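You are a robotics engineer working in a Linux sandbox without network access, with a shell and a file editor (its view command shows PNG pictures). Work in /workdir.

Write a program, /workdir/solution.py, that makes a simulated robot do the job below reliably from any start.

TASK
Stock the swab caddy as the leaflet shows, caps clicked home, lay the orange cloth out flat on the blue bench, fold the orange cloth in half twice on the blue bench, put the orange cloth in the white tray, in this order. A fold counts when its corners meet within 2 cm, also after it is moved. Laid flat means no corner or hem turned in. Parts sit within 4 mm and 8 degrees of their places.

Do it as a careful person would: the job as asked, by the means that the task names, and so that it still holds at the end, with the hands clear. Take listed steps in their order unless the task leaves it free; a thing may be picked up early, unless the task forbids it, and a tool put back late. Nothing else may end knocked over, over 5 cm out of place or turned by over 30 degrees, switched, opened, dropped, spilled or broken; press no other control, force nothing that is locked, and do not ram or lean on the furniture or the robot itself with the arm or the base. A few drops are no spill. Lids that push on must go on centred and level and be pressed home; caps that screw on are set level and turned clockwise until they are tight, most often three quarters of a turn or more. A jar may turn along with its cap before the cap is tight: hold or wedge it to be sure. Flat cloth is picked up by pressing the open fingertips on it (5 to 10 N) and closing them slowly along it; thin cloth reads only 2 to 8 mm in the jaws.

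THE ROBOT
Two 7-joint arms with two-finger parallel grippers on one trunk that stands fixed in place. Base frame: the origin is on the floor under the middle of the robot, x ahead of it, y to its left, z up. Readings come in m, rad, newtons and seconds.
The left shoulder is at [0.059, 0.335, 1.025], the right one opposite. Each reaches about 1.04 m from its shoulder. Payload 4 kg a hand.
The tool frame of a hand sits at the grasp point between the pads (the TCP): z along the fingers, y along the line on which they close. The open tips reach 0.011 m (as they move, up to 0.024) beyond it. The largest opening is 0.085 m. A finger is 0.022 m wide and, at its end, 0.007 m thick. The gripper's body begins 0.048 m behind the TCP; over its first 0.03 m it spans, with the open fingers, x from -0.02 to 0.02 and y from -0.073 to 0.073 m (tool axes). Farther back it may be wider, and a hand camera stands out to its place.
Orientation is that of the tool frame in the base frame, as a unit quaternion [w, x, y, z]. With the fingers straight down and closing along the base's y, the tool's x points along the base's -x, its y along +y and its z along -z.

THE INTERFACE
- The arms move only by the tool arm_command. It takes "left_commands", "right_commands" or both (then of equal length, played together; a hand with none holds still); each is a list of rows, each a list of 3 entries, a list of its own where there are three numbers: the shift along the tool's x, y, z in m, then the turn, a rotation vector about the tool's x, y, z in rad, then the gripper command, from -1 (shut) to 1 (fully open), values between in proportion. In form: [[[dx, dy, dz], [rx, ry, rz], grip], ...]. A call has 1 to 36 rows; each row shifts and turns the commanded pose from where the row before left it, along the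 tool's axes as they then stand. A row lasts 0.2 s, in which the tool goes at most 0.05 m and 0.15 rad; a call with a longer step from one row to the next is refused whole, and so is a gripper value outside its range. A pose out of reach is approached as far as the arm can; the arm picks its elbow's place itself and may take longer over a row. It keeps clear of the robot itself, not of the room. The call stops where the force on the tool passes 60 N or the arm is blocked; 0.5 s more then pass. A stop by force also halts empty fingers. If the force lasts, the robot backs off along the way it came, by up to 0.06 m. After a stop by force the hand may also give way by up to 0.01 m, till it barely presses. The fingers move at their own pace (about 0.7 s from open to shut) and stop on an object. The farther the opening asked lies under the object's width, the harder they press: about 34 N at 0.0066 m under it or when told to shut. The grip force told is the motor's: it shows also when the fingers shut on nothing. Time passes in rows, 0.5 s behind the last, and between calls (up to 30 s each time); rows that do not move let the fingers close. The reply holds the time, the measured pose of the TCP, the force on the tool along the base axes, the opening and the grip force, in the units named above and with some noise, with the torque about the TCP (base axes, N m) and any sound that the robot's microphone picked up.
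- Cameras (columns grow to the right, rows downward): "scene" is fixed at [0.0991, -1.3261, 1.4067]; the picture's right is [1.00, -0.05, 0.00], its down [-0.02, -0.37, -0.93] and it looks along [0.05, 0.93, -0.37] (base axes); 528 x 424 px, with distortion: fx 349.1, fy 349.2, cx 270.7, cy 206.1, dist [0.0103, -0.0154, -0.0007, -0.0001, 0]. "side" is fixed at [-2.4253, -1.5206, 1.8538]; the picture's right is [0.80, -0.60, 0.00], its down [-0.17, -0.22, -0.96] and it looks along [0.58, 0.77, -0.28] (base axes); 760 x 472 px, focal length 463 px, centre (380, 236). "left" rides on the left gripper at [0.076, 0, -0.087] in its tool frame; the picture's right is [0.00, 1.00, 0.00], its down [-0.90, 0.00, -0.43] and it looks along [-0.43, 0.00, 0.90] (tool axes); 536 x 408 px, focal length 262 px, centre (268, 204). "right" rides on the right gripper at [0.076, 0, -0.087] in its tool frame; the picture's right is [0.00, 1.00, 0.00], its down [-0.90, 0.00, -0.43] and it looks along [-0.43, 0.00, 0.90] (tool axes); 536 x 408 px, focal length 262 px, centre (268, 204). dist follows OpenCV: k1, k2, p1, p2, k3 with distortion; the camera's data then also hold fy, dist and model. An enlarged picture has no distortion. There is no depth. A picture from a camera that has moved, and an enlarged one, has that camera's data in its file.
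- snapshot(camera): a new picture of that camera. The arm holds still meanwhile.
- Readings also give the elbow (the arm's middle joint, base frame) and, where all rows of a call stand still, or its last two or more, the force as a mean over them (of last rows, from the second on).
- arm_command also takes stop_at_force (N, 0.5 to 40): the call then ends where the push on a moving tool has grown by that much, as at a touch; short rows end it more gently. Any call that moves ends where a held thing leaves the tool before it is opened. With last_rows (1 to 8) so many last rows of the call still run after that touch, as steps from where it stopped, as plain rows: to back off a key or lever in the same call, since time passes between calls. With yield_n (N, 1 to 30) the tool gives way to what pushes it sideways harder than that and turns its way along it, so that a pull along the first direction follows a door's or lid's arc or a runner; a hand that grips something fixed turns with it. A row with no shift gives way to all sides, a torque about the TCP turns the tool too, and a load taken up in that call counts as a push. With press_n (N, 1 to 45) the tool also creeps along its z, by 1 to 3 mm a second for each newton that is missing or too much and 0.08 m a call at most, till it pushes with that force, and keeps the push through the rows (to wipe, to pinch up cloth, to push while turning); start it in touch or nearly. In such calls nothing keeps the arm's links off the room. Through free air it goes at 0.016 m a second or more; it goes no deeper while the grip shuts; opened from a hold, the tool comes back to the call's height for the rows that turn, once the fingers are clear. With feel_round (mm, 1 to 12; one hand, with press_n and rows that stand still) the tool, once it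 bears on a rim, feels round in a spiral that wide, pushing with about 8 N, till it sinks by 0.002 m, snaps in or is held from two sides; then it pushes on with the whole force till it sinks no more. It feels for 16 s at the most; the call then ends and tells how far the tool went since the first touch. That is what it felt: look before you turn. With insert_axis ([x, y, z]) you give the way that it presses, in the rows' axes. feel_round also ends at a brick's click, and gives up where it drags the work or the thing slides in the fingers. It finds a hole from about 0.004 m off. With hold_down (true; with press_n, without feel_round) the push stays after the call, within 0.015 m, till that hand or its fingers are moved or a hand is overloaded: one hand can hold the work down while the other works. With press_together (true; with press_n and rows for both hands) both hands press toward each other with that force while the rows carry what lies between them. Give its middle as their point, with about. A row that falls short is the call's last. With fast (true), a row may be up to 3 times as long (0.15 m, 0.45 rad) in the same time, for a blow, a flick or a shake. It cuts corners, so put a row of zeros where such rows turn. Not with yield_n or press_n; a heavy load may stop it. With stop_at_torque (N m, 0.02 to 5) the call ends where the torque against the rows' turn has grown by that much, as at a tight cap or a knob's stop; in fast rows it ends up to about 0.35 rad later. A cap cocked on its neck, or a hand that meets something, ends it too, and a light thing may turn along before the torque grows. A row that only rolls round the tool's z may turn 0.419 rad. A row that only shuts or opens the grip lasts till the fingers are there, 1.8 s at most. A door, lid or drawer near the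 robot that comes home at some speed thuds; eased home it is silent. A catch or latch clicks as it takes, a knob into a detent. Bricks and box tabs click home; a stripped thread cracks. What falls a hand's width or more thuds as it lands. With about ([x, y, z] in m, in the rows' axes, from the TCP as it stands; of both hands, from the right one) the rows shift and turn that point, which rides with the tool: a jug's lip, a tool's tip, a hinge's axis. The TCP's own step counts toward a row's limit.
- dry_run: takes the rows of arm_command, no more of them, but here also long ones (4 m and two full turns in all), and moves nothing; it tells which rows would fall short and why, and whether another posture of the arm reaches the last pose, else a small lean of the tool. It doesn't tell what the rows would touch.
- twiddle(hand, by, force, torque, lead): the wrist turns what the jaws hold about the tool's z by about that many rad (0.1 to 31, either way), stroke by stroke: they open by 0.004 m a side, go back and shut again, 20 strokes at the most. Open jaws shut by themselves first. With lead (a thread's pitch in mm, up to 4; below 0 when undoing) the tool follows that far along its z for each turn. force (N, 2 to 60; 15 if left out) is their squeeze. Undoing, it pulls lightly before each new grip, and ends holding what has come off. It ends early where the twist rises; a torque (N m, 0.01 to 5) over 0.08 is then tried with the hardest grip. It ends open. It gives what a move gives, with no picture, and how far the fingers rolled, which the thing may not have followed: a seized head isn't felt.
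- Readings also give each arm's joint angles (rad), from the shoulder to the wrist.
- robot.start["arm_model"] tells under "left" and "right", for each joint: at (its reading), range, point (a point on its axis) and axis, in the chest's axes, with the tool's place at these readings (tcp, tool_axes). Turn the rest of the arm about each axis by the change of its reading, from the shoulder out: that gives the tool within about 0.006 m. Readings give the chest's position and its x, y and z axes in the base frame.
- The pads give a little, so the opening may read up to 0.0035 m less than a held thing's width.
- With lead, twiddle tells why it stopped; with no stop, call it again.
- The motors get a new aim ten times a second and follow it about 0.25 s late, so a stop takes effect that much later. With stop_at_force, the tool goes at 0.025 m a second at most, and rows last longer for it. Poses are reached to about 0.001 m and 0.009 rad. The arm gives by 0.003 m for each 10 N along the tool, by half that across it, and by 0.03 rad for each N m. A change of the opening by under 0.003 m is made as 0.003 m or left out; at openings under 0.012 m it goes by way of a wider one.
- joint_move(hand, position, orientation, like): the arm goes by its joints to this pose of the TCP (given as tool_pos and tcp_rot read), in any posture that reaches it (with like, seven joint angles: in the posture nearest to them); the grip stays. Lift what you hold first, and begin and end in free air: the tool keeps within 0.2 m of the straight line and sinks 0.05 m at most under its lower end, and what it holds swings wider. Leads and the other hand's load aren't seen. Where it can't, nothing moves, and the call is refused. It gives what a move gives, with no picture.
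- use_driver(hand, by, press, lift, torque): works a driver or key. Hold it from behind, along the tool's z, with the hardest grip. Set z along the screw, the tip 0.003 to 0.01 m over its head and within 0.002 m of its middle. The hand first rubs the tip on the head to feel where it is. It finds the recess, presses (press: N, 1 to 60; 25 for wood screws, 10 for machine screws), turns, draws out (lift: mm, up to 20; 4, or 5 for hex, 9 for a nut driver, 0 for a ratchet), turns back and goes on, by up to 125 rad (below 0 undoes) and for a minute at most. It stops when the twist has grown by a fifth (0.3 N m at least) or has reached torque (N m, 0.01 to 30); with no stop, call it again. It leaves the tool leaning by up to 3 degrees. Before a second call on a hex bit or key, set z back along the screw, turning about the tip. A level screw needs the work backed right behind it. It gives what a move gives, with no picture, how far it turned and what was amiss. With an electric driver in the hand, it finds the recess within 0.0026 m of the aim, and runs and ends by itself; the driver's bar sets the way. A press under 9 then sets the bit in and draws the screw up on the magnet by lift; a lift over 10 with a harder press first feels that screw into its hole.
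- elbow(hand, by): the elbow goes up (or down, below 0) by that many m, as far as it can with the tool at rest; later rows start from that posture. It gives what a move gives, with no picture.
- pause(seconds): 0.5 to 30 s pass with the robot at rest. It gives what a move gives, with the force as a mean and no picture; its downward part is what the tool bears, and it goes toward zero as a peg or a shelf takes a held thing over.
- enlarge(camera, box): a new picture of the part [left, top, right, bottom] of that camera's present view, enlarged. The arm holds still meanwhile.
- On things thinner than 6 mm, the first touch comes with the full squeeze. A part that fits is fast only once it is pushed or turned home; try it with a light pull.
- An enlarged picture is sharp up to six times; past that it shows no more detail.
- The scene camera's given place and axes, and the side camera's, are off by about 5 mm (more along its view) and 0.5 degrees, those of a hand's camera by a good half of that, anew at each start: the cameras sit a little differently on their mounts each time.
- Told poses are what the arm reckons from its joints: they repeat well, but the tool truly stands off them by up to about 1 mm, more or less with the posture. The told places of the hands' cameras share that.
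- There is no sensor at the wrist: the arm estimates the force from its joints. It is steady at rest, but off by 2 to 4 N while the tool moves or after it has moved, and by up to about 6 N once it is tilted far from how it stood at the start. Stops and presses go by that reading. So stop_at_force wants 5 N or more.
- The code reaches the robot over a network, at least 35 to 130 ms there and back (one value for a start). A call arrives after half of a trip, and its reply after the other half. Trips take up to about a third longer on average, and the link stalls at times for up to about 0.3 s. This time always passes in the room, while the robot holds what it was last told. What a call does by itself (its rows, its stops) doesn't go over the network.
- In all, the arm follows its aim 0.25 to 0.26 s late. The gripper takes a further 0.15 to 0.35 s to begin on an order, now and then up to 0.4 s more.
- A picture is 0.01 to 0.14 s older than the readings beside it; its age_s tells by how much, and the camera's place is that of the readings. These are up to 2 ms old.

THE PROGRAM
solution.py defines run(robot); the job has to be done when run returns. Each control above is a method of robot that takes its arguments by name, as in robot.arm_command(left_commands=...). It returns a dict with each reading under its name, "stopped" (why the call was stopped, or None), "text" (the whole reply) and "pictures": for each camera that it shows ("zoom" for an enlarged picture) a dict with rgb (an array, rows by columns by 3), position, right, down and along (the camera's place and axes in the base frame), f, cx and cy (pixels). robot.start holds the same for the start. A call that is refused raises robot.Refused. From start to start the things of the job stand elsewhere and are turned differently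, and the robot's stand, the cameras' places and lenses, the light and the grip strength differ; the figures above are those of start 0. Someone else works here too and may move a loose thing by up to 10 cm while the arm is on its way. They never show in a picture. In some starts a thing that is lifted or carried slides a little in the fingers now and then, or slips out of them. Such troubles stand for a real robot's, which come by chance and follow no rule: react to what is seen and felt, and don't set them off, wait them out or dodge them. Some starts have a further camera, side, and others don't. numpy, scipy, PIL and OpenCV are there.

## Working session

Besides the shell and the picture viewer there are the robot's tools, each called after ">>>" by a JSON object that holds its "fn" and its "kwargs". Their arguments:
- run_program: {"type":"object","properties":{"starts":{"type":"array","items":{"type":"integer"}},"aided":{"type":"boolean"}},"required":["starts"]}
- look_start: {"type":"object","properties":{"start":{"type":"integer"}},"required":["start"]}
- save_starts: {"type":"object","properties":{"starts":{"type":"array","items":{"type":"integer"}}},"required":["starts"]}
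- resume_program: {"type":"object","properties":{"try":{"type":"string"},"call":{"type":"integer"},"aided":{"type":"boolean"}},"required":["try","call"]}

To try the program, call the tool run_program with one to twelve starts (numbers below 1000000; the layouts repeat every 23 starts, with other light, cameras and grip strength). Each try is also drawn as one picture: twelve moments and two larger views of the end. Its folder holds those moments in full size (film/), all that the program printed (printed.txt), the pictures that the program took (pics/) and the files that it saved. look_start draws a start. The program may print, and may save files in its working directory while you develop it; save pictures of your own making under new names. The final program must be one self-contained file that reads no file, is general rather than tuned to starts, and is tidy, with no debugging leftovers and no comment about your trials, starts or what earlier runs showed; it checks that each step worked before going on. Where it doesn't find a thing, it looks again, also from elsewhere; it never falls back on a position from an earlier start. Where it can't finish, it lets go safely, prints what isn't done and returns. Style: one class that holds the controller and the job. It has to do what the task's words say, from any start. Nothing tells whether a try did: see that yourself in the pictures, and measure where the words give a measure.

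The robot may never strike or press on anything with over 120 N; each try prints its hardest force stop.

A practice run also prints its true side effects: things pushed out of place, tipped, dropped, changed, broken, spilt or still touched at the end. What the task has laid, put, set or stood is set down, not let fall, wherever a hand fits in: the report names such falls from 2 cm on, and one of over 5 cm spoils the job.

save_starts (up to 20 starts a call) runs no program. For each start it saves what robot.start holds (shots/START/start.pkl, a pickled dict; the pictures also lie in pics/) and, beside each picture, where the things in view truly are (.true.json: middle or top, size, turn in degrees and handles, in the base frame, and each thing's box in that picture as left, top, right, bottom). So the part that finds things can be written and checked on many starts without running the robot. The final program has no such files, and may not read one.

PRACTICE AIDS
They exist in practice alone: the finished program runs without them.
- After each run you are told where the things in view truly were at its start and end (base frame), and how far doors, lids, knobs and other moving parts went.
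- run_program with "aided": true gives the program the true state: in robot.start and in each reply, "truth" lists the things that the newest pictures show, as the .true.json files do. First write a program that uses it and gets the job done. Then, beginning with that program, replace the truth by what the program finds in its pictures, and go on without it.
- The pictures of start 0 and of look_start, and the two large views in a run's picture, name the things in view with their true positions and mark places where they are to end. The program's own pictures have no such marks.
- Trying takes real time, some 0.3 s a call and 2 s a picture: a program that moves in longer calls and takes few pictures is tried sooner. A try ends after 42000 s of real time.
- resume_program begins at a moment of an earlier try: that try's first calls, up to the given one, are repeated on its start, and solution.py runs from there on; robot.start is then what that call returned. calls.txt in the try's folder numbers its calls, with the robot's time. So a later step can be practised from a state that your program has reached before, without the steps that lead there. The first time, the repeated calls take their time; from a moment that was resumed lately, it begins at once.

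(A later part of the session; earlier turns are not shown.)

>>> {"fn": "run_program", "kwargs": {"starts": [0,5,6,7,8,9,10,11], "aided": true}}

```text
start 0: the program ran to its end; ended at 211 s after 153 calls; force stops 0; side effects: none; picture: runs/021_start0/film.png
truly, at the start (base frame, m): alcohol spray middle [0.685, 0.375, 0.799], turned -90.0 degrees; swab tube middle [0.6, 0.375, 0.785], turned -90.0 degrees; swab tube middle [0.6, 0.325, 0.785], turned -90.0 degrees; inspection torch middle [0.685, 0.25, 0.79], turned -90.0 degrees; die brush middle [0.689, 0.19, 0.754], turned -90.0 degrees; test strip vial middle [0.733, 0.33, 0.776], turned -90.0 degrees; spray cap middle [0.685, 0.312, 0.762], turned -90.0 degrees; test swab middle [0.599, 0.258, 0.786], turned -90.0 degrees; test swab middle [0.602, 0.204, 0.786], turned -90.0 degrees; orange cloth middle [0.745, -0.081, 0.76], its own corners [[0.823, -0.037, 0.741], [0.801, -0.12, 0.741], [0.777, -0.109, 0.786], [0.709, 0.019, 0.741]], 24% lying open; blue bench top [0.81, 0.05, 0.74], turned -90.0 degrees; white tray top [0.756, -0.316, 0.744], turned -116.0 degrees; caddy board middle [0.71, 0.29, 0.769], turned -90.0 degrees; swab caddy middle [0.81, 0.29, 0.765], turned -90.0 degrees
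truly, at the end (base frame, m): alcohol spray middle [0.81, 0.358, 0.805], turned -100.0 degrees; swab tube middle [0.824, 0.306, 0.791], turned -97.0 degrees; swab tube middle [0.824, 0.26, 0.791], turned -90.0 degrees; inspection torch middle [0.824, 0.214, 0.796], turned -90.0 degrees; die brush middle [0.788, 0.237, 0.805], turned -90.0 degrees; test strip vial middle [0.79, 0.282, 0.782], turned -90.0 degrees; spray cap middle [0.81, 0.358, 0.847], turned -70.0 degrees; test swab middle [0.824, 0.306, 0.811], turned -91.0 degrees; test swab middle [0.824, 0.26, 0.811], turned -90.0 degrees; orange cloth middle [0.745, -0.081, 0.76], its own corners [[0.823, -0.037, 0.741], [0.801, -0.12, 0.741], [0.777, -0.109, 0.786], [0.709, 0.019, 0.741]], 24% lying open; blue bench top [0.81, 0.05, 0.74], turned -90.0 degrees; white tray top [0.756, -0.316, 0.744], turned -116.0 degrees; caddy board middle [0.71, 0.29, 0.769], turned -90.0 degrees; swab caddy middle [0.811, 0.29, 0.765], turned -90.0 degrees; caddy leaflet middle [1.007, 0.407, 0.873], turned -89.0 degrees
truly, parts that move: pink mailer left outer wall turns from 90 (shut) to 0 (open) degrees: -0 at the start, -0 to -0 on the way, -0 at the end; pink mailer left inner wall turns from 90 (shut) to 0 (open) degrees: 0 at the start, 0 to 0 on the way, 0 at the end
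topped in row 10 (left hand): the force on the tool changed by as much as was asked; the commanded pose now lies on the row's lin
gap 0.0008 [0.5, 1.9, 1.2]
pressed left t 147.7 [0.8072, 0.3582, 0.8638] F [-2.3, 2.1, 11.1] op 0.0268 34.2 q [-0.2  1.  -0.3  1.   0.3  0.9 -0.1]
   | heard: snap
pressed left t 149.1 [0.8074, 0.3578, 0.8625] F [-5.8, 2.0, 20.9] op 0.0268 33.4 q [-0.2  1.  -0.3  1.   0.3  0.9 -0.1]
eased left t 150.5 [0.8061, 0.3578, 0.8629] F [2.9, 1.8, -0.7] op 0.0268 33.9 q [-0.2  1.  -0.3  1.   0.3  0.9 -0.1]
STEP 6 inspection torch [0.685, 0.25, 0.79] 0 caddy [0.81, 0.29, 0.765] -90.0
plan [ 0.    20.     0.     0.     0.046  0.006]
grasp left t 160.2 [0.6811, 0.2506, 0.8333] F [0.2, 2.4, 1.6] op 0.0268 33.6 q [ 0.1  0.8 -0.2  1.5  0.4  0.5 -0.4]
above left t 163.6 [0.8202, 0.2138, 0.8792] F [0.7, 1.2, 0.0] op 0.0268 34.1 q [ 0.1  1.  -0.2  0.8  0.3  1.  -0.3]
INHAND inspection torch [-0.3 -0.8  0. ] 1
   | stopped in row 11 (left hand): the force on the tool changed by as much as was asked; the commanded pose now lies on the row's lin
gap -0.0001 [1.1, 1.7, 0.5]
STEP 7 test strip vial [0.733, 0.33, 0.776] 0 caddy [0.811, 0.29, 0.765] -90.0
plan [ 0.    20.     0.     0.     0.023  0.008]
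grasp left t 177.9 [0.7287, 0.3299, 0.8107] F [-0.1, 0.4, -0.2] op 0.0227 33.6 q [-0.1  0.9 -0.2  1.4  0.3  0.6 -0.2]
above left t 180.6 [0.786, 0.2827, 0.8564] F [0.8, 0.9, 0.5] op 0.0227 34.1 q [-0.   0.9 -0.2  1.1  0.3  0.8 -0.2]
INHAND test strip vial [0.8 0.3 0.1] 0
   | stopped in row 5 (left hand): the force on the tool changed by as much as was asked; the commanded pose now lies on the row's line
gap 0.0265 [0.6, 1.0, 1.1]
   | the left tool went since the first touch: [-0.0009, -0.0003, -0.0265]
   | stopped in row 3 (left hand): it sank and bears again, or is held from two sides; the commanded pose is now the measured one
FELT left t 186.7 [0.7855, 0.2823, 0.8168] F [0.1, 0.8, 1.5] op 0.0227 33.5 q [-0.   1.  -0.2  1.1  0.3  0.7 -0.2]
gap 0.0003
STEP 8 die brush [0.689, 0.19, 0.754] 90 caddy [0.811, 0.29, 0.765] -90.0
grasp left t 197.1 [0.7059, 0.1903, 0.7745] F [-1.4, -0.1, 0.4] op 0.0127 33.5 q [ 0.2  1.3 -0.2  0.5  0.1  1.6 -0.2]
above left t 202.6 [0.7688, 0.2364, 0.8621] F [2.6, 2.5, -1.1] op 0.0127 33.6 q [ 0.7  1.2  0.6  1.9 -0.2 -1.1 -0.6]
INHAND die brush [ 0.  -0.4  0.5] 0
   | stopped in row 11 (left hand): the force on the tool changed by as much as was asked; the commanded pose now lies on the row's lin
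gap -0.0003 [2.8, 2.6, 1.9]

start 5: the program ran to its end; ended at 210 s after 154 calls; force stops 0; side effects: none; picture: runs/021_start5/film.png
truly, at the start (base frame, m): alcohol spray middle [0.685, 0.375, 0.799], turned -90.0 degrees; swab tube middle [0.6, 0.375, 0.785], turned -90.0 degrees; swab tube middle [0.6, 0.325, 0.785], turned -90.0 degrees; inspection torch middle [0.685, 0.25, 0.79], turned -90.0 degrees; die brush middle [0.689, 0.19, 0.754], turned -90.0 degrees; test strip vial middle [0.733, 0.33, 0.776], turned -90.0 degrees; spray cap middle [0.685, 0.312, 0.762], turned -90.0 degrees; test swab middle [0.6, 0.257, 0.786], turned -90.0 degrees; test swab middle [0.603, 0.204, 0.786], turned -90.0 degrees; orange cloth middle [0.745, -0.082, 0.76], its own corners [[0.823, -0.037, 0.741], [0.801, -0.12, 0.741], [0.777, -0.111, 0.785], [0.708, 0.019, 0.741]], 24% lying open; blue bench top [0.81, 0.05, 0.74], turned -90.0 degrees; white tray top [0.718, -0.308, 0.744], turned -70.0 degrees; caddy board middle [0.71, 0.29, 0.769], turned -90.0 degrees; cloth tray middle [0.718, -0.308, 0.752], turned -70.0 degrees; swab caddy middle [0.81, 0.29, 0.765], turned -90.0 degrees
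truly, at the end (base frame, m): alcohol spray middle [0.81, 0.358, 0.805], turned -100.0 degrees; swab tube middle [0.824, 0.306, 0.791], turned -90.0 degrees; swab tube middle [0.824, 0.26, 0.791], turned -90.0 degrees; inspection torch middle [0.824, 0.214, 0.796], turned -90.0 degrees; die brush middle [0.789, 0.237, 0.804], turned -90.0 degrees; test strip vial middle [0.79, 0.282, 0.782], turned -89.0 degrees; spray cap middle [0.81, 0.358, 0.847], turned -71.0 degrees; test swab middle [0.824, 0.306, 0.811], turned -90.0 degrees; test swab middle [0.824, 0.26, 0.811], turned -90.0 degrees; orange cloth middle [0.745, -0.082, 0.76], its own corners [[0.823, -0.037, 0.741], [0.801, -0.12, 0.741], [0.777, -0.111, 0.785], [0.708, 0.019, 0.741]], 24% lying open; blue bench top [0.81, 0.05, 0.74], turned -90.0 degrees; white tray top [0.718, -0.308, 0.744], turned -70.0 degrees; caddy board middle [0.71, 0.29, 0.769], turned -90.0 degrees; swab caddy middle [0.81, 0.29, 0.765], turned -90.0 degrees; caddy leaflet middle [0.99, 0.374, 0.873], turned -89.0 degrees; cloth tray middle [0.718, -0.308, 0.752], turned -70.0 degrees
truly, parts that move: pink mailer front wall turns from 90 (shut) to 0 (open) degrees: 0 at the start, 0 to 0 on the way, 0 at the end; pink mailer right front ear turns from 90 (shut) to 0 (open) degrees: -0 at the start, -0 to -0 on the way, -0 at the end
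nded pose is now the measured one
FELT left t 144.3 [0.8047, 0.3574, 0.864] F [-0.2, 0.5, 1.6] op 0.0267 39.7 q [-0.2  1.  -0.3  1.   0.3  0.9 -0.1]
gap 0.0008
pressed left t 145.7 [0.807, 0.3575, 0.8639] F [-2.5, 1.0, 10.5] op 0.0267 39.8 q [-0.2  1.  -0.3  1.   0.3  0.9 -0.1]
   | heard: snap
pressed left t 147.0 [0.8071, 0.3574, 0.8627] F [-7.2, 1.2, 21.0] op 0.0267 40.1 q [-0.2  1.  -0.3  1.   0.3  0.8 -0.1]
eased left t 148.4 [0.8063, 0.3576, 0.8631] F [2.1, 1.6, -0.3] op 0.0267 39.7 q [-0.2  1.  -0.3  1.   0.3  0.9 -0.1]
STEP 6 inspection torch [0.685, 0.25, 0.79] 0 caddy [0.81, 0.29, 0.765] -90.0
plan [ 0.    20.     0.     0.     0.046  0.006]
grasp left t 158.2 [0.681, 0.2503, 0.8329] F [1.5, 1.0, -0.1] op 0.0267 39.5 q [ 0.   0.8 -0.2  1.5  0.4  0.5 -0.4]
above left t 162.1 [0.819, 0.2134, 0.8787] F [1.1, 1.5, -0.9] op 0.0267 40.0 q [ 0.1  1.  -0.3  0.8  0.3  1.  -0.3]
INHAND inspection torch [ 0.9 -0.4  0.5] 1
   | stopped in row 10 (left hand): the force on the tool changed by as much as was asked; the commanded pose now lies on the row's lin
gap -0.0002 [-0.4, -0.7, 0.7]
STEP 7 test strip vial [0.733, 0.33, 0.776] 0 caddy [0.81, 0.29, 0.765] -90.0
plan [ 0.    20.     0.     0.     0.023  0.008]
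grasp left t 176.2 [0.7285, 0.3302, 0.8105] F [0.3, 0.4, 1.7] op 0.0228 40.2 q [-0.1  0.9 -0.2  1.4  0.3  0.6 -0.2]
above left t 178.8 [0.7853, 0.2831, 0.8566] F [0.7, 1.8, -0.3] op 0.0228 40.5 q [-0.   0.9 -0.2  1.1  0.3  0.8 -0.2]
INHAND test strip vial [ 0.5 -0.1 -0.1] 1
   | stopped in row 11 (left hand): the force on the tool changed by as much as was asked; the commanded pose now lies on the row's lin
gap 0.0000 [-0.6, 0.9, 1.8]
STEP 8 die brush [0.689, 0.19, 0.754] 90 caddy [0.81, 0.29, 0.765] -90.0
grasp left t 193.4 [0.706, 0.19, 0.7751] F [1.0, 1.7, 1.6] op 0.0129 40.1 q [ 0.2  1.3 -0.1  0.4  0.1  1.6 -0.2]
above left t 198.8 [0.7679, 0.2367, 0.8614] F [-0.2, 2.0, -0.8] op 0.0129 40.0 q [ 0.6  1.2  0.6  1.9 -0.3 -1.1 -0.5]
INHAND die brush [ 0.9 -0.7 -0.8] 0
   | stopped in row 5 (left hand): the force on the tool changed by as much as was asked; the commanded pose now lies on the row's line
gap 0.0271 [1.1, 0.8, 0.9]
   | the left tool went since the first touch: [-0.0013, 0.0001, -0.0273]
   | stopped in row 3 (left hand): it sank and bears again, or is held from two sides; the commanded pose is now the measured one
FELT left t 205.1 [0.7668, 0.2375, 0.8218] F [0.8, 0.1, 1.6] op 0.0129 39.7 q [ 0.6  1.3  0.6  1.9 -0.3 -1.2 -0.5]
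gap 0.0002

start 6: the program ran to its end; ended at 212 s after 151 calls; force stops 0; side effects: none; picture: runs/021_start6/film.png
truly, at the start (base frame, m): alcohol spray middle [0.685, 0.375, 0.799], turned -90.0 degrees; swab tube middle [0.6, 0.375, 0.785], turned -90.0 degrees; swab tube middle [0.6, 0.325, 0.785], turned -90.0 degrees; inspection torch middle [0.685, 0.25, 0.79], turned -90.0 degrees; die brush middle [0.689, 0.19, 0.754], turned -90.0 degrees; test strip vial middle [0.733, 0.33, 0.776], turned -90.0 degrees; spray cap middle [0.685, 0.312, 0.762], turned -90.0 degrees; test swab middle [0.6, 0.257, 0.786], turned -90.0 degrees; test swab middle [0.603, 0.204, 0.786], turned -90.0 degrees; orange cloth middle [0.745, -0.082, 0.76], its own corners [[0.823, -0.037, 0.741], [0.801, -0.12, 0.741], [0.777, -0.111, 0.785], [0.708, 0.019, 0.741]], 24% lying open; blue bench top [0.81, 0.05, 0.74], turned -90.0 degrees; white tray top [0.724, -0.369, 0.744], turned -74.0 degrees; caddy board middle [0.71, 0.29, 0.769], turned -90.0 degrees; swab caddy middle [0.81, 0.29, 0.765], turned -90.0 degrees
truly, at the end (base frame, m): alcohol spray middle [0.81, 0.357, 0.805], turned -105.0 degrees; swab tube middle [0.824, 0.305, 0.791], turned -91.0 degrees; swab tube middle [0.824, 0.259, 0.791], turned -91.0 degrees; inspection torch middle [0.825, 0.213, 0.796], turned -90.0 degrees; die brush middle [0.789, 0.236, 0.804], turned -90.0 degrees; test strip vial middle [0.79, 0.282, 0.782], turned -90.0 degrees; spray cap middle [0.81, 0.357, 0.847], turned -70.0 degrees; test swab middle [0.824, 0.305, 0.811], turned -91.0 degrees; test swab middle [0.824, 0.259, 0.811], turned -90.0 degrees; orange cloth middle [0.745, -0.082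, 0.76], its own corners [[0.823, -0.037, 0.741], [0.801, -0.12, 0.741], [0.777, -0.111, 0.785], [0.708, 0.019, 0.741]], 24% lying open; blue bench top [0.81, 0.05, 0.74], turned -90.0 degrees; white tray top [0.724, -0.369, 0.744], turned -74.0 degrees; caddy board middle [0.71, 0.289, 0.769], turned -90.0 degrees; swab caddy middle [0.81, 0.289, 0.765], turned -90.0 degrees; caddy leaflet middle [0.992, 0.383, 0.873], turned -93.0 degrees
truly, parts that move: pink mailer left front ear turns from 90 (shut) to 0 (open) degrees: -0 at the start, -0 to -0 on the way, -0 at the end; pink mailer front wall turns from 90 (shut) to 0 (open) degrees: 0 at the start, 0 to 0 on the way, 0 at the end; pink mailer back wall turns from 90 (shut) to 0 (open) degrees: -0 at the start, -0 to -0 on the way, -0 at the end
79] F [0.2, -1.9, 1.7] op 0.0269 36.8 q [-0.3  0.9 -0.4  1.6  0.4  0.4  0.1]
above left t 131.6 [0.8068, 0.3574, 0.8996] F [0.0, -1.6, 1.4] op 0.0269 37.0 q [-0.2  1.  -0.3  0.9  0.3  1.  -0.1]
INHAND spray cap [ 0.1 -0.4  0.6] 0
   | stopped in row 8 (left hand): the force on the tool changed by as much as was asked; the commanded pose now lies on the row's line
gap 0.0106 [-0.4, -0.4, 2.8]
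   | the left tool went since the first touch: [-0.0017, -0.0052, 0.0005]
FELT left t 151.8 [0.8048, 0.3518, 0.865] F [1.5, 1.0, 8.2] op 0.0269 36.3 q [-0.1  1.  -0.3  1.   0.3  0.9 -0.1]
gap 0.0018
   | heard: snap
pressed left t 153.2 [0.8057, 0.3549, 0.8632] F [-3.5, 3.0, 17.9] op 0.0269 37.0 q [-0.1  1.  -0.3  1.   0.3  0.9 -0.1]
eased left t 154.1 [0.8054, 0.3547, 0.8634] F [0.6, 2.8, 7.7] op 0.0269 36.6 q [-0.1  1.  -0.3  1.   0.3  0.9 -0.1]
STEP 6 inspection torch [0.685, 0.249, 0.79] 0 caddy [0.81, 0.289, 0.765] -90.0
plan [ 0.    20.     0.     0.     0.046  0.006]
grasp left t 163.9 [0.6805, 0.2489, 0.8341] F [1.1, -1.6, 0.7] op 0.0269 36.7 q [ 0.1  0.8 -0.2  1.5  0.4  0.5 -0.4]
above left t 167.0 [0.8198, 0.214, 0.8794] F [-0.1, -2.0, 1.1] op 0.0269 37.2 q [ 0.1  1.  -0.2  0.8  0.3  1.  -0.3]
INHAND inspection torch [ 1.1 -1.  -1.2] 1
   | stopped in row 11 (left hand): the force on the tool changed by as much as was asked; the commanded pose now lies on the row's lin
gap 0.0008 [-1.6, 0.9, 2.5]
STEP 7 test strip vial [0.733, 0.329, 0.776] 0 caddy [0.81, 0.289, 0.765] -90.0
plan [ 0.    20.     0.     0.     0.023  0.008]
grasp left t 181.0 [0.7291, 0.3299, 0.8099] F [-0.4, -1.5, 1.5] op 0.0227 36.9 q [-0.1  0.9 -0.2  1.4  0.3  0.6 -0.2]
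above left t 183.5 [0.7843, 0.2812, 0.8571] F [0.8, -0.5, 0.2] op 0.0227 36.7 q [-0.   0.9 -0.2  1.1  0.3  0.8 -0.3]
INHAND test strip vial [-0.5 -0.2  0.4] 1
   | stopped in row 11 (left hand): the force on the tool changed by as much as was asked; the commanded pose now lies on the row's lin
gap -0.0008 [-0.9, -1.5, 0.9]
STEP 8 die brush [0.689, 0.189, 0.754] 90 caddy [0.81, 0.289, 0.765] -90.0
grasp left t 198.4 [0.7063, 0.1882, 0.7759] F [1.0, -0.9, 2.7] op 0.0129 36.5 q [ 0.2  1.3 -0.1  0.5  0.1  1.6 -0.2]
above left t 203.8 [0.7677, 0.2351, 0.8609] F [-0.9, -0.5, 3.3] op 0.0129 36.4 q [ 0.7  1.2  0.6  1.9 -0.3 -1.1 -0.5]
INHAND die brush [ 1.1 -0.1 -1.3] 0
   | stopped in row 10 (left hand): the force on the tool changed by as much as was asked; the commanded pose now lies on the row's lin
gap 0.0013 [-1.5, -1.2, 4.4]

start 7: the program ran to its end; ended at 205 s after 154 calls; force stops 0; side effects: none; picture: runs/021_start7/film.png
truly, at the start (base frame, m): alcohol spray middle [0.685, 0.375, 0.799], turned -90.0 degrees; swab tube middle [0.6, 0.375, 0.785], turned -90.0 degrees; swab tube middle [0.6, 0.325, 0.785], turned -90.0 degrees; inspection torch middle [0.685, 0.25, 0.79], turned -90.0 degrees; die brush middle [0.689, 0.19, 0.754], turned -90.0 degrees; test strip vial middle [0.733, 0.33, 0.776], turned -90.0 degrees; spray cap middle [0.685, 0.312, 0.762], turned -90.0 degrees; orange cloth middle [0.744, -0.082, 0.761], its own corners [[0.823, -0.037, 0.741], [0.801, -0.122, 0.741], [0.766, -0.117, 0.79], [0.71, 0.017, 0.744]], 22% lying open; blue bench top [0.81, 0.05, 0.74], turned -90.0 degrees; white tray top [0.764, -0.3, 0.744], turned -129.0 degrees; cloth tray middle [0.764, -0.3, 0.752], turned -129.0 degrees
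truly, at the end (base frame, m): alcohol spray middle [0.809, 0.358, 0.805], turned -100.0 degrees; swab tube middle [0.824, 0.306, 0.791], turned -91.0 degrees; swab tube middle [0.824, 0.26, 0.791], turned -91.0 degrees; inspection torch middle [0.824, 0.214, 0.796], turned -90.0 degrees; die brush middle [0.788, 0.237, 0.804], turned -90.0 degrees; test strip vial middle [0.789, 0.283, 0.782], turned -90.0 degrees; spray cap middle [0.809, 0.358, 0.847], turned -70.0 degrees; test swab middle [0.824, 0.306, 0.811], turned -91.0 degrees; test swab middle [0.824, 0.26, 0.811], turned -91.0 degrees; orange cloth middle [0.744, -0.082, 0.761], its own corners [[0.823, -0.037, 0.741], [0.801, -0.122, 0.741], [0.766, -0.117, 0.79], [0.71, 0.017, 0.744]], 22% lying open; blue bench top [0.81, 0.05, 0.74], turned -90.0 degrees; white tray top [0.764, -0.3, 0.744], turned -129.0 degrees; caddy board middle [0.71, 0.29, 0.769], turned -90.0 degrees; swab caddy middle [0.81, 0.29, 0.765], turned -90.0 degrees; caddy leaflet middle [0.975, 0.414, 0.873], turned -90.0 degrees; cloth tray middle [0.764, -0.3, 0.752], turned -129.0 degrees
pose is now the measured one
FELT left t 139.9 [0.806, 0.3576, 0.8644] F [0.6, 1.3, 2.2] op 0.0266 41.4 q [-0.2  1.  -0.3  1.   0.3  0.9 -0.1]
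gap 0.0012
pressed left t 141.3 [0.8077, 0.3576, 0.8643] F [-1.7, 0.9, 11.4] op 0.0266 41.8 q [-0.2  1.  -0.3  1.   0.3  0.9 -0.1]
   | heard: snap
pressed left t 142.7 [0.8087, 0.3574, 0.8631] F [-4.6, 0.8, 20.6] op 0.0266 41.2 q [-0.2  1.  -0.3  1.   0.3  0.8 -0.1]
eased left t 144.2 [0.8078, 0.3575, 0.8634] F [3.6, 0.5, -0.2] op 0.0266 42.1 q [-0.2  1.  -0.3  1.   0.3  0.8 -0.1]
STEP 6 inspection torch [0.685, 0.249, 0.79] 0 caddy [0.81, 0.29, 0.765] -90.0
plan [ 0.    20.     0.     0.     0.046  0.006]
grasp left t 153.7 [0.6814, 0.2493, 0.8332] F [1.2, 0.6, 1.1] op 0.0266 41.6 q [ 0.   0.8 -0.2  1.5  0.4  0.5 -0.4]
above left t 156.9 [0.8197, 0.2145, 0.8786] F [1.1, -0.2, -1.3] op 0.0266 41.7 q [ 0.1  1.  -0.2  0.8  0.3  1.  -0.3]
INHAND inspection torch [ 0.2  0.5 -0.4] 1
   | stopped in row 10 (left hand): the force on the tool changed by as much as was asked; the commanded pose now lies on the row's lin
gap -0.0001 [1.1, 0.5, 0.9]
STEP 7 test strip vial [0.733, 0.329, 0.776] 0 caddy [0.81, 0.29, 0.765] -90.0
plan [ 0.    20.     0.     0.     0.023  0.008]
grasp left t 169.5 [0.7288, 0.3286, 0.811] F [1.4, -0.1, 1.7] op 0.0229 41.8 q [-0.1  0.9 -0.2  1.4  0.3  0.6 -0.2]
above left t 172.1 [0.785, 0.2832, 0.8564] F [0.7, 0.1, 0.1] op 0.0229 41.9 q [-0.   0.9 -0.2  1.1  0.3  0.8 -0.2]
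INHAND test strip vial [-0.2  0.8 -0.9] 0
   | stopped in row 11 (left hand): the force on the tool changed by as much as was asked; the commanded pose now lies on the row's lin
gap 0.0003 [0.7, -1.4, 0.6]
STEP 8 die brush [0.689, 0.19, 0.754] 90 caddy [0.81, 0.29, 0.765] -90.0
grasp left t 185.9 [0.7063, 0.1907, 0.7764] F [0.0, 0.9, 1.0] op 0.0129 41.6 q [ 0.2  1.3 -0.1  0.5  0.1  1.6 -0.2]
above left t 191.4 [0.7681, 0.2365, 0.8624] F [1.7, -1.9, -0.4] op 0.0129 41.6 q [ 0.6  1.2  0.6  1.9 -0.2 -1.1 -0.5]
INHAND die brush [ 2.7  1.5 -0.8] 0
   | stopped in row 6 (left hand): the force on the tool changed by as much as was asked; the commanded pose now lies on the row's line
gap 0.0284 [2.4, -1.4, 1.5]
   | the left tool went since the first touch: [-0.0044, 0.0006, -0.0277]
   | stopped in row 3 (left hand): it sank and bears again, or is held from two sides; the commanded pose is now the measured one
FELT left t 200.0 [0.7636, 0.2369, 0.8219] F [2.7, -1.6, 0.7] op 0.0129 42.0 q [ 0.6  1.2  0.5  1.9 -0.3 -1.2 -0.5]
gap 0.0003

start 8: the program ran to its end; ended at 202 s after 147 calls; force stops 0; side effects: none; picture: runs/021_start8/film.png
truly, at the start (base frame, m): alcohol spray middle [0.685, 0.375, 0.799], turned -90.0 degrees; swab tube middle [0.6, 0.375, 0.785], turned -90.0 degrees; swab tube middle [0.6, 0.325, 0.785], turned -90.0 degrees; inspection torch middle [0.685, 0.25, 0.79], turned -90.0 degrees; die brush middle [0.689, 0.19, 0.754], turned -90.0 degrees; test strip vial middle [0.733, 0.33, 0.776], turned -90.0 degrees; spray cap middle [0.685, 0.312, 0.762], turned -90.0 degrees; test swab middle [0.599, 0.258, 0.786], turned -90.0 degrees; test swab middle [0.602, 0.204, 0.786], turned -90.0 degrees; orange cloth middle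 [0.745, -0.081, 0.76], its own corners [[0.823, -0.037, 0.741], [0.801, -0.12, 0.741], [0.777, -0.111, 0.785], [0.708, 0.019, 0.741]], 24% lying open; blue bench top [0.81, 0.05, 0.74], turned -90.0 degrees; white tray top [0.74, -0.351, 0.744], turned -75.0 degrees
truly, at the end (base frame, m): alcohol spray middle [0.812, 0.35, 0.805], turned -102.0 degrees; swab tube middle [0.824, 0.298, 0.791], turned -92.0 degrees; swab tube middle [0.823, 0.252, 0.791], turned -78.0 degrees; inspection torch middle [0.821, 0.206, 0.796], turned -91.0 degrees; die brush middle [0.786, 0.23, 0.804], turned -90.0 degrees; test strip vial middle [0.788, 0.276, 0.782], turned -91.0 degrees; spray cap middle [0.681, 0.384, 0.762], turned 121.0 degrees; test swab middle [0.824, 0.298, 0.811], turned -94.0 degrees; test swab middle [0.823, 0.252, 0.811], turned -84.0 degrees; orange cloth middle [0.745, -0.081, 0.76], its own corners [[0.823, -0.037, 0.741], [0.801, -0.12, 0.741], [0.777, -0.111, 0.785], [0.708, 0.019, 0.741]], 24% lying open; blue bench top [0.81, 0.05, 0.74], turned -90.0 degrees; white tray top [0.74, -0.351, 0.744], turned -75.0 degrees; caddy board middle [0.71, 0.284, 0.769], turned -91.0 degrees; swab caddy middle [0.81, 0.282, 0.765], turned -92.0 degrees; caddy leaflet middle [0.986, 0.388, 0.873], turned -94.0 degrees
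truly, parts that move: pink mailer left outer wall turns from 90 (shut) to 0 (open) degrees: -0 at the start, -0 to -0 on the way, -0 at the end; pink mailer left inner wall turns from 90 (shut) to 0 (open) degrees: 0 at the start, 0 to 0 on the way, 0 at the end; pink mailer left front ear turns from 90 (shut) to 0 (open) degrees: -0 at the start, -0 to -0 on the way, -0 at the end; pink mailer front wall turns from 90 (shut) to 0 (open) degrees: 0 at the start, 0 to 0 on the way, 0 at the end
   0.015]
   | stops so far: 1
   | stops so far: 1
MOVED before grasp
   | stops so far: 1
   | stops so far: 1
STEP 5 spray cap [0.681, 0.384, 0.762] 180 caddy [0.81, 0.282, 0.765] -92.0
FALLEN
   | stops so far: 1
STEP 6 inspection torch [0.684, 0.245, 0.79] 0 caddy [0.81, 0.282, 0.765] -92.0
   | stops so far: 1
plan [ 0.    20.     0.     0.     0.046  0.006]
   | stops so far: 1
   | stops so far: 1
   | stops so far: 1
grasp left t 155.3 [0.6807, 0.2443, 0.8338] F [-0.3, -0.3, 0.0] op 0.0267 42.9 q [ 0.1  0.8 -0.2  1.5  0.4  0.5 -0.4]
   | stops so far: 1
   | stops so far: 1
above left t 158.4 [0.8171, 0.2056, 0.8798] F [0.5, -1.3, -2.1] op 0.0267 43.0 q [ 0.1  1.  -0.2  0.8  0.3  1.  -0.3]
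INHAND inspection torch [-1.2  0.4 -0.6] 1
   | stops so far: 1
   | stopped in row 11 (left hand): the force on the tool changed by as much as was asked; the commanded pose now lies on the row's lin
gap 0.0003 [1.3, -0.5, 0.7]
   | stops so far: 1
   | stops so far: 1
   | stops so far: 1
STEP 7 test strip vial [0.734, 0.324, 0.776] 0 caddy [0.81, 0.282, 0.765] -92.0
   | stops so far: 1
plan [ 0.    20.     0.     0.     0.022  0.008]
   | stops so far: 1
   | stops so far: 1
   | stops so far: 1
grasp left t 171.6 [0.7299, 0.3239, 0.8108] F [-0.2, -2.8, -0.8] op 0.0228 42.2 q [-0.1  0.9 -0.2  1.4  0.3  0.6 -0.2]
   | stops so far: 1
   | stops so far: 1
above left t 174.8 [0.7847, 0.2759, 0.8559] F [0.5, 0.4, 0.5] op 0.0228 42.7 q [-0.   0.9 -0.2  1.1  0.3  0.8 -0.3]
INHAND test strip vial [ 0.1  0.1 -0.4] 0
   | stops so far: 1
   | stopped in row 11 (left hand): the force on the tool changed by as much as was asked; the commanded pose now lies on the row's lin
gap 0.0004 [-0.4, -0.5, 0.0]
   | stops so far: 1
   | stops so far: 1
   | stops so far: 1
STEP 8 die brush [0.686, 0.185, 0.754] 90 caddy [0.81, 0.282, 0.765] -92.0
   | stops so far: 1
   | stops so far: 1
   | stops so far: 1
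   | stops so far: 1
grasp left t 187.8 [0.7027, 0.1854, 0.7742] F [0.0, 0.3, -0.4] op 0.0127 42.5 q [ 0.2  1.3 -0.2  0.5  0.1  1.6 -0.2]
   | stops so far: 1
   | stops so far: 1
above left t 193.1 [0.7663, 0.2298, 0.8628] F [1.0, 0.1, -2.2] op 0.0127 42.8 q [ 0.7  1.2  0.7  1.9 -0.3 -1.1 -0.6]
INHAND die brush [-0.5  0.2 -0.2] 0
   | stops so far: 1
   | stopped in row 11 (left hand): the force on the tool changed by as much as was asked; the commanded pose now lies on the row's lin
gap 0.0001 [1.2, -2.6, -0.1]
   | stops so far: 1
   | stops so far: 1
   | stops so far: 1

start 9: the program ran to its end; ended at 221 s after 156 calls; force stops 0; side effects: none; picture: runs/021_start9/film.png
truly, at the start (base frame, m): alcohol spray middle [0.685, 0.375, 0.799], turned -90.0 degrees; swab tube middle [0.6, 0.375, 0.785], turned -90.0 degrees; swab tube middle [0.6, 0.325, 0.785], turned -90.0 degrees; inspection torch middle [0.685, 0.25, 0.79], turned -90.0 degrees; die brush middle [0.689, 0.19, 0.754], turned -90.0 degrees; test strip vial middle [0.733, 0.33, 0.776], turned -90.0 degrees; spray cap middle [0.685, 0.312, 0.762], turned -90.0 degrees; test swab middle [0.6, 0.257, 0.786], turned -90.0 degrees; test swab middle [0.603, 0.204, 0.786], turned -90.0 degrees; orange cloth middle [0.745, -0.082, 0.76], its own corners [[0.823, -0.037, 0.741], [0.801, -0.12, 0.741], [0.777, -0.111, 0.785], [0.708, 0.019, 0.741]], 24% lying open; blue bench top [0.81, 0.05, 0.74], turned -90.0 degrees; white tray top [0.728, -0.435, 0.744], turned -91.0 degrees; caddy board middle [0.71, 0.29, 0.769], turned -90.0 degrees; swab caddy middle [0.81, 0.29, 0.765], turned -90.0 degrees; cloth tray middle [0.728, -0.435, 0.752], turned -91.0 degrees
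truly, at the end (base frame, m): alcohol spray middle [0.806, 0.348, 0.805], turned -101.0 degrees; swab tube middle [0.821, 0.296, 0.791], turned -92.0 degrees; swab tube middle [0.821, 0.25, 0.791], turned -90.0 degrees; inspection torch middle [0.82, 0.204, 0.796], turned -90.0 degrees; die brush middle [0.785, 0.227, 0.804], turned -90.0 degrees; test strip vial middle [0.786, 0.274, 0.782], turned -90.0 degrees; spray cap middle [0.806, 0.348, 0.847], turned -71.0 degrees; test swab middle [0.821, 0.296, 0.811], turned -90.0 degrees; test swab middle [0.821, 0.25, 0.811], turned -101.0 degrees; orange cloth middle [0.745, -0.082, 0.76], its own corners [[0.823, -0.037, 0.741], [0.801, -0.12, 0.741], [0.777, -0.111, 0.785], [0.708, 0.019, 0.741]], 24% lying open; blue bench top [0.81, 0.05, 0.74], turned -90.0 degrees; white tray top [0.728, -0.435, 0.744], turned -91.0 degrees; caddy board middle [0.708, 0.281, 0.769], turned -90.0 degrees; swab caddy middle [0.807, 0.28, 0.765], turned -90.0 degrees; caddy leaflet middle [1.001, 0.365, 0.873], turned -92.0 degrees; cloth tray middle [0.728, -0.435, 0.752], turned -91.0 degrees
truly, parts that move: pink mailer front wall turns from 90 (shut) to 0 (open) degrees: 0 at the start, 0 to 0 on the way, 0 at the end
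ft hand): the force on the tool changed by as much as was asked; the commanded pose now lies on the row's line
gap 0.0109 [0.7, 0.4, -0.1]
   | the left tool went since the first touch: [0.0001, 0.0002, -0.0088]
   | stopped in row 3 (left hand): it sank and bears again, or is held from two sides; the commanded pose is now the measured one
FELT left t 161.4 [0.8034, 0.3491, 0.8646] F [-0.5, 0.1, 0.0] op 0.0266 40.8 q [-0.1  1.  -0.3  1.   0.3  0.9 -0.1]
gap 0.0014
pressed left t 162.8 [0.8044, 0.3495, 0.8644] F [-4.4, -0.1, 11.0] op 0.0266 41.0 q [-0.1  1.  -0.3  1.   0.3  0.8 -0.1]
   | heard: snap
pressed left t 164.1 [0.8048, 0.3492, 0.8632] F [-8.2, 0.3, 20.8] op 0.0266 40.9 q [-0.1  1.  -0.3  1.   0.3  0.8 -0.1]
eased left t 166.2 [0.8035, 0.3489, 0.8639] F [0.5, 0.4, -1.3] op 0.0266 40.9 q [-0.1  1.  -0.3  1.   0.3  0.9 -0.1]
STEP 6 inspection torch [0.683, 0.241, 0.79] 0 caddy [0.807, 0.28, 0.765] -90.0
plan [ 0.    20.     0.     0.     0.046  0.006]
grasp left t 176.1 [0.6794, 0.2412, 0.834] F [-0.8, 0.6, -0.6] op 0.0266 41.3 q [ 0.1  0.8 -0.2  1.5  0.4  0.5 -0.5]
above left t 179.1 [0.8168, 0.2045, 0.8791] F [-1.2, -1.3, -1.1] op 0.0266 40.8 q [ 0.1  1.  -0.2  0.8  0.3  1.  -0.3]
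INHAND inspection torch [-0.9 -1.5 -0.9] 1
   | stopped in row 10 (left hand): the force on the tool changed by as much as was asked; the commanded pose now lies on the row's lin
gap 0.0009 [0.2, 0.6, 1.0]
STEP 7 test strip vial [0.731, 0.321, 0.776] 0 caddy [0.807, 0.28, 0.765] -90.0
plan [ 0.    20.     0.     0.     0.025  0.008]
grasp left t 191.1 [0.7271, 0.3207, 0.8099] F [-0.1, 0.2, -0.2] op 0.0233 40.4 q [-0.1  0.9 -0.2  1.4  0.3  0.5 -0.3]
above left t 193.6 [0.7815, 0.2737, 0.8567] F [-0.3, -1.1, -1.0] op 0.0233 40.8 q [-0.   0.9 -0.2  1.1  0.3  0.8 -0.3]
INHAND test strip vial [-0.7 -0.7 -0.2] 2
   | stopped in row 11 (left hand): the force on the tool changed by as much as was asked; the commanded pose now lies on the row's lin
gap -0.0002 [-0.7, 0.1, 1.3]
STEP 8 die brush [0.686, 0.182, 0.754] 90 caddy [0.807, 0.28, 0.765] -90.0
grasp left t 207.2 [0.7033, 0.1818, 0.7751] F [-1.4, 0.1, 0.6] op 0.0129 40.3 q [ 0.2  1.3 -0.2  0.5  0.1  1.5 -0.2]
above left t 212.5 [0.7654, 0.2265, 0.8625] F [-0.2, -0.4, -0.1] op 0.0129 41.1 q [ 0.7  1.2  0.7  1.9 -0.3 -1.1 -0.6]
INHAND die brush [-1.6 -0.5 -2.9] 0
   | stopped in row 10 (left hand): the force on the tool changed by as much as was asked; the commanded pose now lies on the row's lin
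gap 0.0024 [-1.0, -1.0, 1.7]

start 10: the program ran to its end; ended at 214 s after 154 calls; force stops 0; side effects: none; picture: runs/021_start10/film.png
truly, at the start (base frame, m): alcohol spray middle [0.685, 0.375, 0.799], turned -90.0 degrees; swab tube middle [0.6, 0.375, 0.785], turned -90.0 degrees; swab tube middle [0.6, 0.325, 0.785], turned -90.0 degrees; inspection torch middle [0.685, 0.25, 0.79], turned -90.0 degrees; die brush middle [0.689, 0.19, 0.754], turned -90.0 degrees; test strip vial middle [0.733, 0.33, 0.776], turned -90.0 degrees; spray cap middle [0.685, 0.312, 0.762], turned -90.0 degrees; test swab middle [0.6, 0.257, 0.786], turned -90.0 degrees; test swab middle [0.603, 0.204, 0.786], turned -90.0 degrees; orange cloth middle [0.745, -0.082, 0.76], its own corners [[0.823, -0.037, 0.741], [0.801, -0.12, 0.741], [0.777, -0.111, 0.785], [0.708, 0.019, 0.741]], 24% lying open; blue bench top [0.81, 0.05, 0.74], turned -90.0 degrees; white tray top [0.675, -0.37, 0.744], turned -81.0 degrees; caddy board middle [0.71, 0.29, 0.769], turned -90.0 degrees; swab caddy middle [0.81, 0.29, 0.765], turned -90.0 degrees
truly, at the end (base frame, m): alcohol spray middle [0.809, 0.357, 0.805], turned -101.0 degrees; swab tube middle [0.823, 0.305, 0.791], turned -91.0 degrees; swab tube middle [0.824, 0.259, 0.791], turned -89.0 degrees; inspection torch middle [0.824, 0.213, 0.796], turned -89.0 degrees; die brush middle [0.788, 0.236, 0.805], turned -90.0 degrees; test strip vial middle [0.788, 0.282, 0.782], turned -90.0 degrees; spray cap middle [0.809, 0.357, 0.847], turned -70.0 degrees; test swab middle [0.823, 0.305, 0.811], turned -90.0 degrees; test swab middle [0.824, 0.259, 0.811], turned -90.0 degrees; orange cloth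 middle [0.745, -0.082, 0.76], its own corners [[0.823, -0.037, 0.741], [0.801, -0.12, 0.741], [0.777, -0.111, 0.785], [0.708, 0.019, 0.741]], 24% lying open; blue bench top [0.81, 0.05, 0.74], turned -90.0 degrees; white tray top [0.675, -0.37, 0.744], turned -81.0 degrees; caddy board middle [0.71, 0.289, 0.769], turned -90.0 degrees; swab caddy middle [0.81, 0.289, 0.765], turned -90.0 degrees; caddy leaflet middle [0.988, 0.4, 0.873], turned -87.0 degrees
truly, parts that move: pink mailer left front ear turns from 90 (shut) to 0 (open) degrees: -0 at the start, -0 to -0 on the way, -0 at the end; pink mailer front wall turns from 90 (shut) to 0 (open) degrees: 0 at the start, 0 to 0 on the way, 0 at the end
d pose is now the measured one
FELT left t 142.6 [0.8055, 0.3574, 0.8648] F [-2.0, 0.3, 1.3] op 0.0269 35.6 q [-0.2  1.  -0.3  1.   0.3  0.9 -0.1]
gap 0.0016
pressed left t 143.9 [0.8072, 0.3574, 0.8647] F [-3.4, -0.5, 11.3] op 0.0269 35.6 q [-0.2  1.  -0.3  1.   0.3  0.9 -0.1]
   | heard: snap
pressed left t 145.3 [0.808, 0.3574, 0.8637] F [-7.3, -0.5, 21.0] op 0.0269 35.6 q [-0.2  1.  -0.3  1.   0.3  0.8 -0.1]
eased left t 146.6 [0.8068, 0.3575, 0.8637] F [1.3, -0.1, -0.5] op 0.0269 36.1 q [-0.2  1.  -0.3  1.   0.3  0.9 -0.1]
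STEP 6 inspection torch [0.685, 0.25, 0.79] 0 caddy [0.81, 0.29, 0.765] -90.0
plan [ 0.    20.     0.     0.     0.046  0.006]
grasp left t 157.3 [0.6805, 0.2504, 0.8335] F [-1.1, 0.8, 1.4] op 0.0269 35.8 q [ 0.   0.8 -0.2  1.5  0.4  0.5 -0.4]
above left t 160.4 [0.8194, 0.2151, 0.8796] F [-0.2, 0.0, 0.9] op 0.0269 35.6 q [ 0.1  1.  -0.2  0.8  0.3  1.  -0.3]
INHAND inspection torch [ 0.5 -0.1 -0.4] 1
   | stopped in row 11 (left hand): the force on the tool changed by as much as was asked; the commanded pose now lies on the row's lin
gap 0.0005 [0.3, 0.6, 2.7]
STEP 7 test strip vial [0.733, 0.33, 0.776] 0 caddy [0.81, 0.29, 0.765] -90.0
plan [ 0.    20.     0.     0.     0.023  0.008]
grasp left t 174.7 [0.7294, 0.3312, 0.8106] F [1.2, 0.3, 1.3] op 0.0233 35.5 q [-0.1  0.9 -0.2  1.4  0.3  0.6 -0.2]
above left t 177.2 [0.7843, 0.2827, 0.8558] F [-1.0, 3.4, 1.0] op 0.0228 35.6 q [-0.   0.9 -0.2  1.1  0.3  0.8 -0.3]
INHAND test strip vial [-0.5 -0.7 -0.3] 2
   | stopped in row 11 (left hand): the force on the tool changed by as much as was asked; the commanded pose now lies on the row's lin
gap -0.0001 [-0.2, 0.2, 0.9]
STEP 8 die brush [0.689, 0.19, 0.754] 90 caddy [0.81, 0.29, 0.765] -90.0
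grasp left t 192.4 [0.7065, 0.1897, 0.776] F [-0.7, 0.4, 2.7] op 0.0132 35.4 q [ 0.2  1.3 -0.2  0.5  0.1  1.5 -0.2]
above left t 197.8 [0.7685, 0.2363, 0.862] F [1.8, 0.5, 2.9] op 0.0127 35.5 q [ 0.7  1.2  0.7  1.9 -0.2 -1.1 -0.6]
INHAND die brush [ 1.3 -0.3 -1.4] 1
   | stopped in row 5 (left hand): the force on the tool changed by as much as was asked; the commanded pose now lies on the row's line
gap 0.0286 [1.1, 1.6, 3.4]
   | the left tool went since the first touch: [-0.0044, -0.002, -0.0273]
   | stopped in row 3 (left hand): it sank and bears again, or is held from two sides; the commanded pose is now the measured one
FELT left t 209.3 [0.764, 0.2345, 0.8226] F [2.3, 2.1, 3.4] op 0.0127 36.0 q [ 0.7  1.3  0.6  1.9 -0.3 -1.2 -0.6]
gap 0.0010

start 11: the program ran to its end; ended at 223 s after 153 calls; force stops 0; side effects: none; picture: runs/021_start11/film.png
truly, at the start (base frame, m): alcohol spray middle [0.685, 0.375, 0.799], turned -90.0 degrees; swab tube middle [0.6, 0.375, 0.785], turned -90.0 degrees; swab tube middle [0.6, 0.325, 0.785], turned -90.0 degrees; inspection torch middle [0.685, 0.25, 0.79], turned -90.0 degrees; die brush middle [0.689, 0.19, 0.754], turned -90.0 degrees; test strip vial middle [0.733, 0.33, 0.776], turned -90.0 degrees; spray cap middle [0.685, 0.312, 0.762], turned -90.0 degrees; test swab middle [0.6, 0.257, 0.786], turned -90.0 degrees; test swab middle [0.603, 0.204, 0.786], turned -90.0 degrees; orange cloth middle [0.745, -0.082, 0.76], its own corners [[0.823, -0.037, 0.741], [0.801, -0.12, 0.741], [0.777, -0.111, 0.785], [0.708, 0.019, 0.741]], 24% lying open; blue bench top [0.81, 0.05, 0.74], turned -90.0 degrees; white tray top [0.741, -0.379, 0.744], turned -114.0 degrees
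truly, at the end (base frame, m): alcohol spray middle [0.806, 0.357, 0.805], turned -103.0 degrees; swab tube middle [0.819, 0.305, 0.791], turned -90.0 degrees; swab tube middle [0.819, 0.259, 0.791], turned -95.0 degrees; inspection torch middle [0.818, 0.214, 0.796], turned -91.0 degrees; die brush middle [0.782, 0.237, 0.804], turned -90.0 degrees; test strip vial middle [0.785, 0.283, 0.782], turned -92.0 degrees; spray cap middle [0.806, 0.357, 0.847], turned -72.0 degrees; test swab middle [0.819, 0.305, 0.811], turned -93.0 degrees; test swab middle [0.819, 0.259, 0.811], turned -93.0 degrees; orange cloth middle [0.745, -0.082, 0.76], its own corners [[0.823, -0.037, 0.741], [0.801, -0.12, 0.741], [0.777, -0.111, 0.785], [0.708, 0.019, 0.741]], 24% lying open; blue bench top [0.81, 0.05, 0.74], turned -90.0 degrees; white tray top [0.741, -0.379, 0.744], turned -114.0 degrees; caddy board middle [0.706, 0.291, 0.769], turned -91.0 degrees; swab caddy middle [0.805, 0.289, 0.765], turned -91.0 degrees; caddy leaflet middle [0.987, 0.412, 0.873], turned -89.0 degrees
truly, parts that move: pink mailer left outer wall turns from 90 (shut) to 0 (open) degrees: -0 at the start, -0 to -0 on the way, -0 at the end; pink mailer left inner wall turns from 90 (shut) to 0 (open) degrees: 0 at the start, 0 to 0 on the way, 0 at the end; pink mailer left front ear turns from 90 (shut) to 0 (open) degrees: -0 at the start, -0 to -0 on the way, -0 at the end; pink mailer front wall turns from 90 (shut) to 0 (open) degrees: 0 at the start, 0 to 0 on the way, 0 at the end
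 7 (left hand): the force on the tool changed by as much as was asked; the commanded pose now lies on the row's line
gap 0.0112 [2.8, -1.2, 0.5]
   | the left tool went since the first touch: [-0.001, 0.0001, -0.0105]
   | stopped in row 3 (left hand): it sank and bears again, or is held from two sides; the commanded pose is now the measured one
FELT left t 161.4 [0.8025, 0.3573, 0.864] F [1.6, -0.7, 1.2] op 0.0267 37.0 q [-0.1  1.  -0.2  1.   0.3  0.9 -0.1]
gap 0.0008
pressed left t 162.8 [0.8032, 0.3571, 0.8637] F [-2.8, -0.7, 11.1] op 0.0267 36.9 q [-0.1  1.  -0.2  1.   0.3  0.8 -0.1]
   | heard: snap
pressed left t 164.2 [0.8034, 0.3574, 0.8627] F [-5.7, -0.2, 20.7] op 0.0267 36.9 q [-0.1  1.  -0.2  1.   0.3  0.8 -0.1]
eased left t 166.4 [0.8026, 0.3573, 0.8635] F [2.0, -0.6, -0.9] op 0.0267 37.1 q [-0.1  1.  -0.2  1.   0.2  0.9 -0.1]
STEP 6 inspection torch [0.68, 0.251, 0.79] 0 caddy [0.805, 0.289, 0.765] -91.0
plan [ 0.    20.     0.     0.     0.046  0.005]
grasp left t 176.8 [0.6759, 0.2509, 0.8335] F [2.2, 0.2, 0.8] op 0.0267 37.0 q [ 0.1  0.7 -0.2  1.6  0.3  0.5 -0.4]
above left t 180.0 [0.8134, 0.2129, 0.879] F [2.6, -0.1, -1.7] op 0.0267 36.6 q [ 0.1  1.  -0.2  0.8  0.3  1.  -0.3]
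INHAND inspection torch [-0.5  0.1  0.2] 1
   | stopped in row 11 (left hand): the force on the tool changed by as much as was asked; the commanded pose now lies on the row's lin
gap 0.0001 [3.9, 1.4, -0.6]
STEP 7 test strip vial [0.729, 0.33, 0.776] 0 caddy [0.805, 0.289, 0.765] -91.0
plan [ 0.    20.     0.     0.     0.027  0.008]
grasp left t 193.3 [0.7256, 0.3293, 0.8104] F [1.7, 1.0, -1.6] op 0.0228 36.5 q [-0.1  0.9 -0.2  1.4  0.2  0.5 -0.2]
above left t 195.9 [0.7793, 0.2827, 0.8558] F [0.8, -1.9, -1.6] op 0.0228 36.6 q [ 0.   0.9 -0.2  1.1  0.2  0.8 -0.2]
INHAND test strip vial [-0.5  0.3  0.7] 1
   | stopped in row 10 (left hand): the force on the tool changed by as much as was asked; the commanded pose now lies on the row's lin
gap -0.0002 [0.3, 0.1, 2.3]
STEP 8 die brush [0.682, 0.191, 0.754] 90 caddy [0.805, 0.289, 0.765] -91.0
grasp left t 209.1 [0.699, 0.1907, 0.7748] F [2.4, -0.4, -1.4] op 0.0129 36.8 q [ 0.2  1.3 -0.1  0.5  0.1  1.5 -0.2]
above left t 214.5 [0.7618, 0.2362, 0.8621] F [2.4, 1.6, -0.9] op 0.0129 37.1 q [ 0.7  1.2  0.6  2.  -0.2 -1.1 -0.5]
INHAND die brush [ 0.  -0.2  0.5] 0
   | stopped in row 11 (left hand): the force on the tool changed by as much as was asked; the commanded pose now lies on the row's lin
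gap -0.0005 [3.2, 1.4, 1.2]
```

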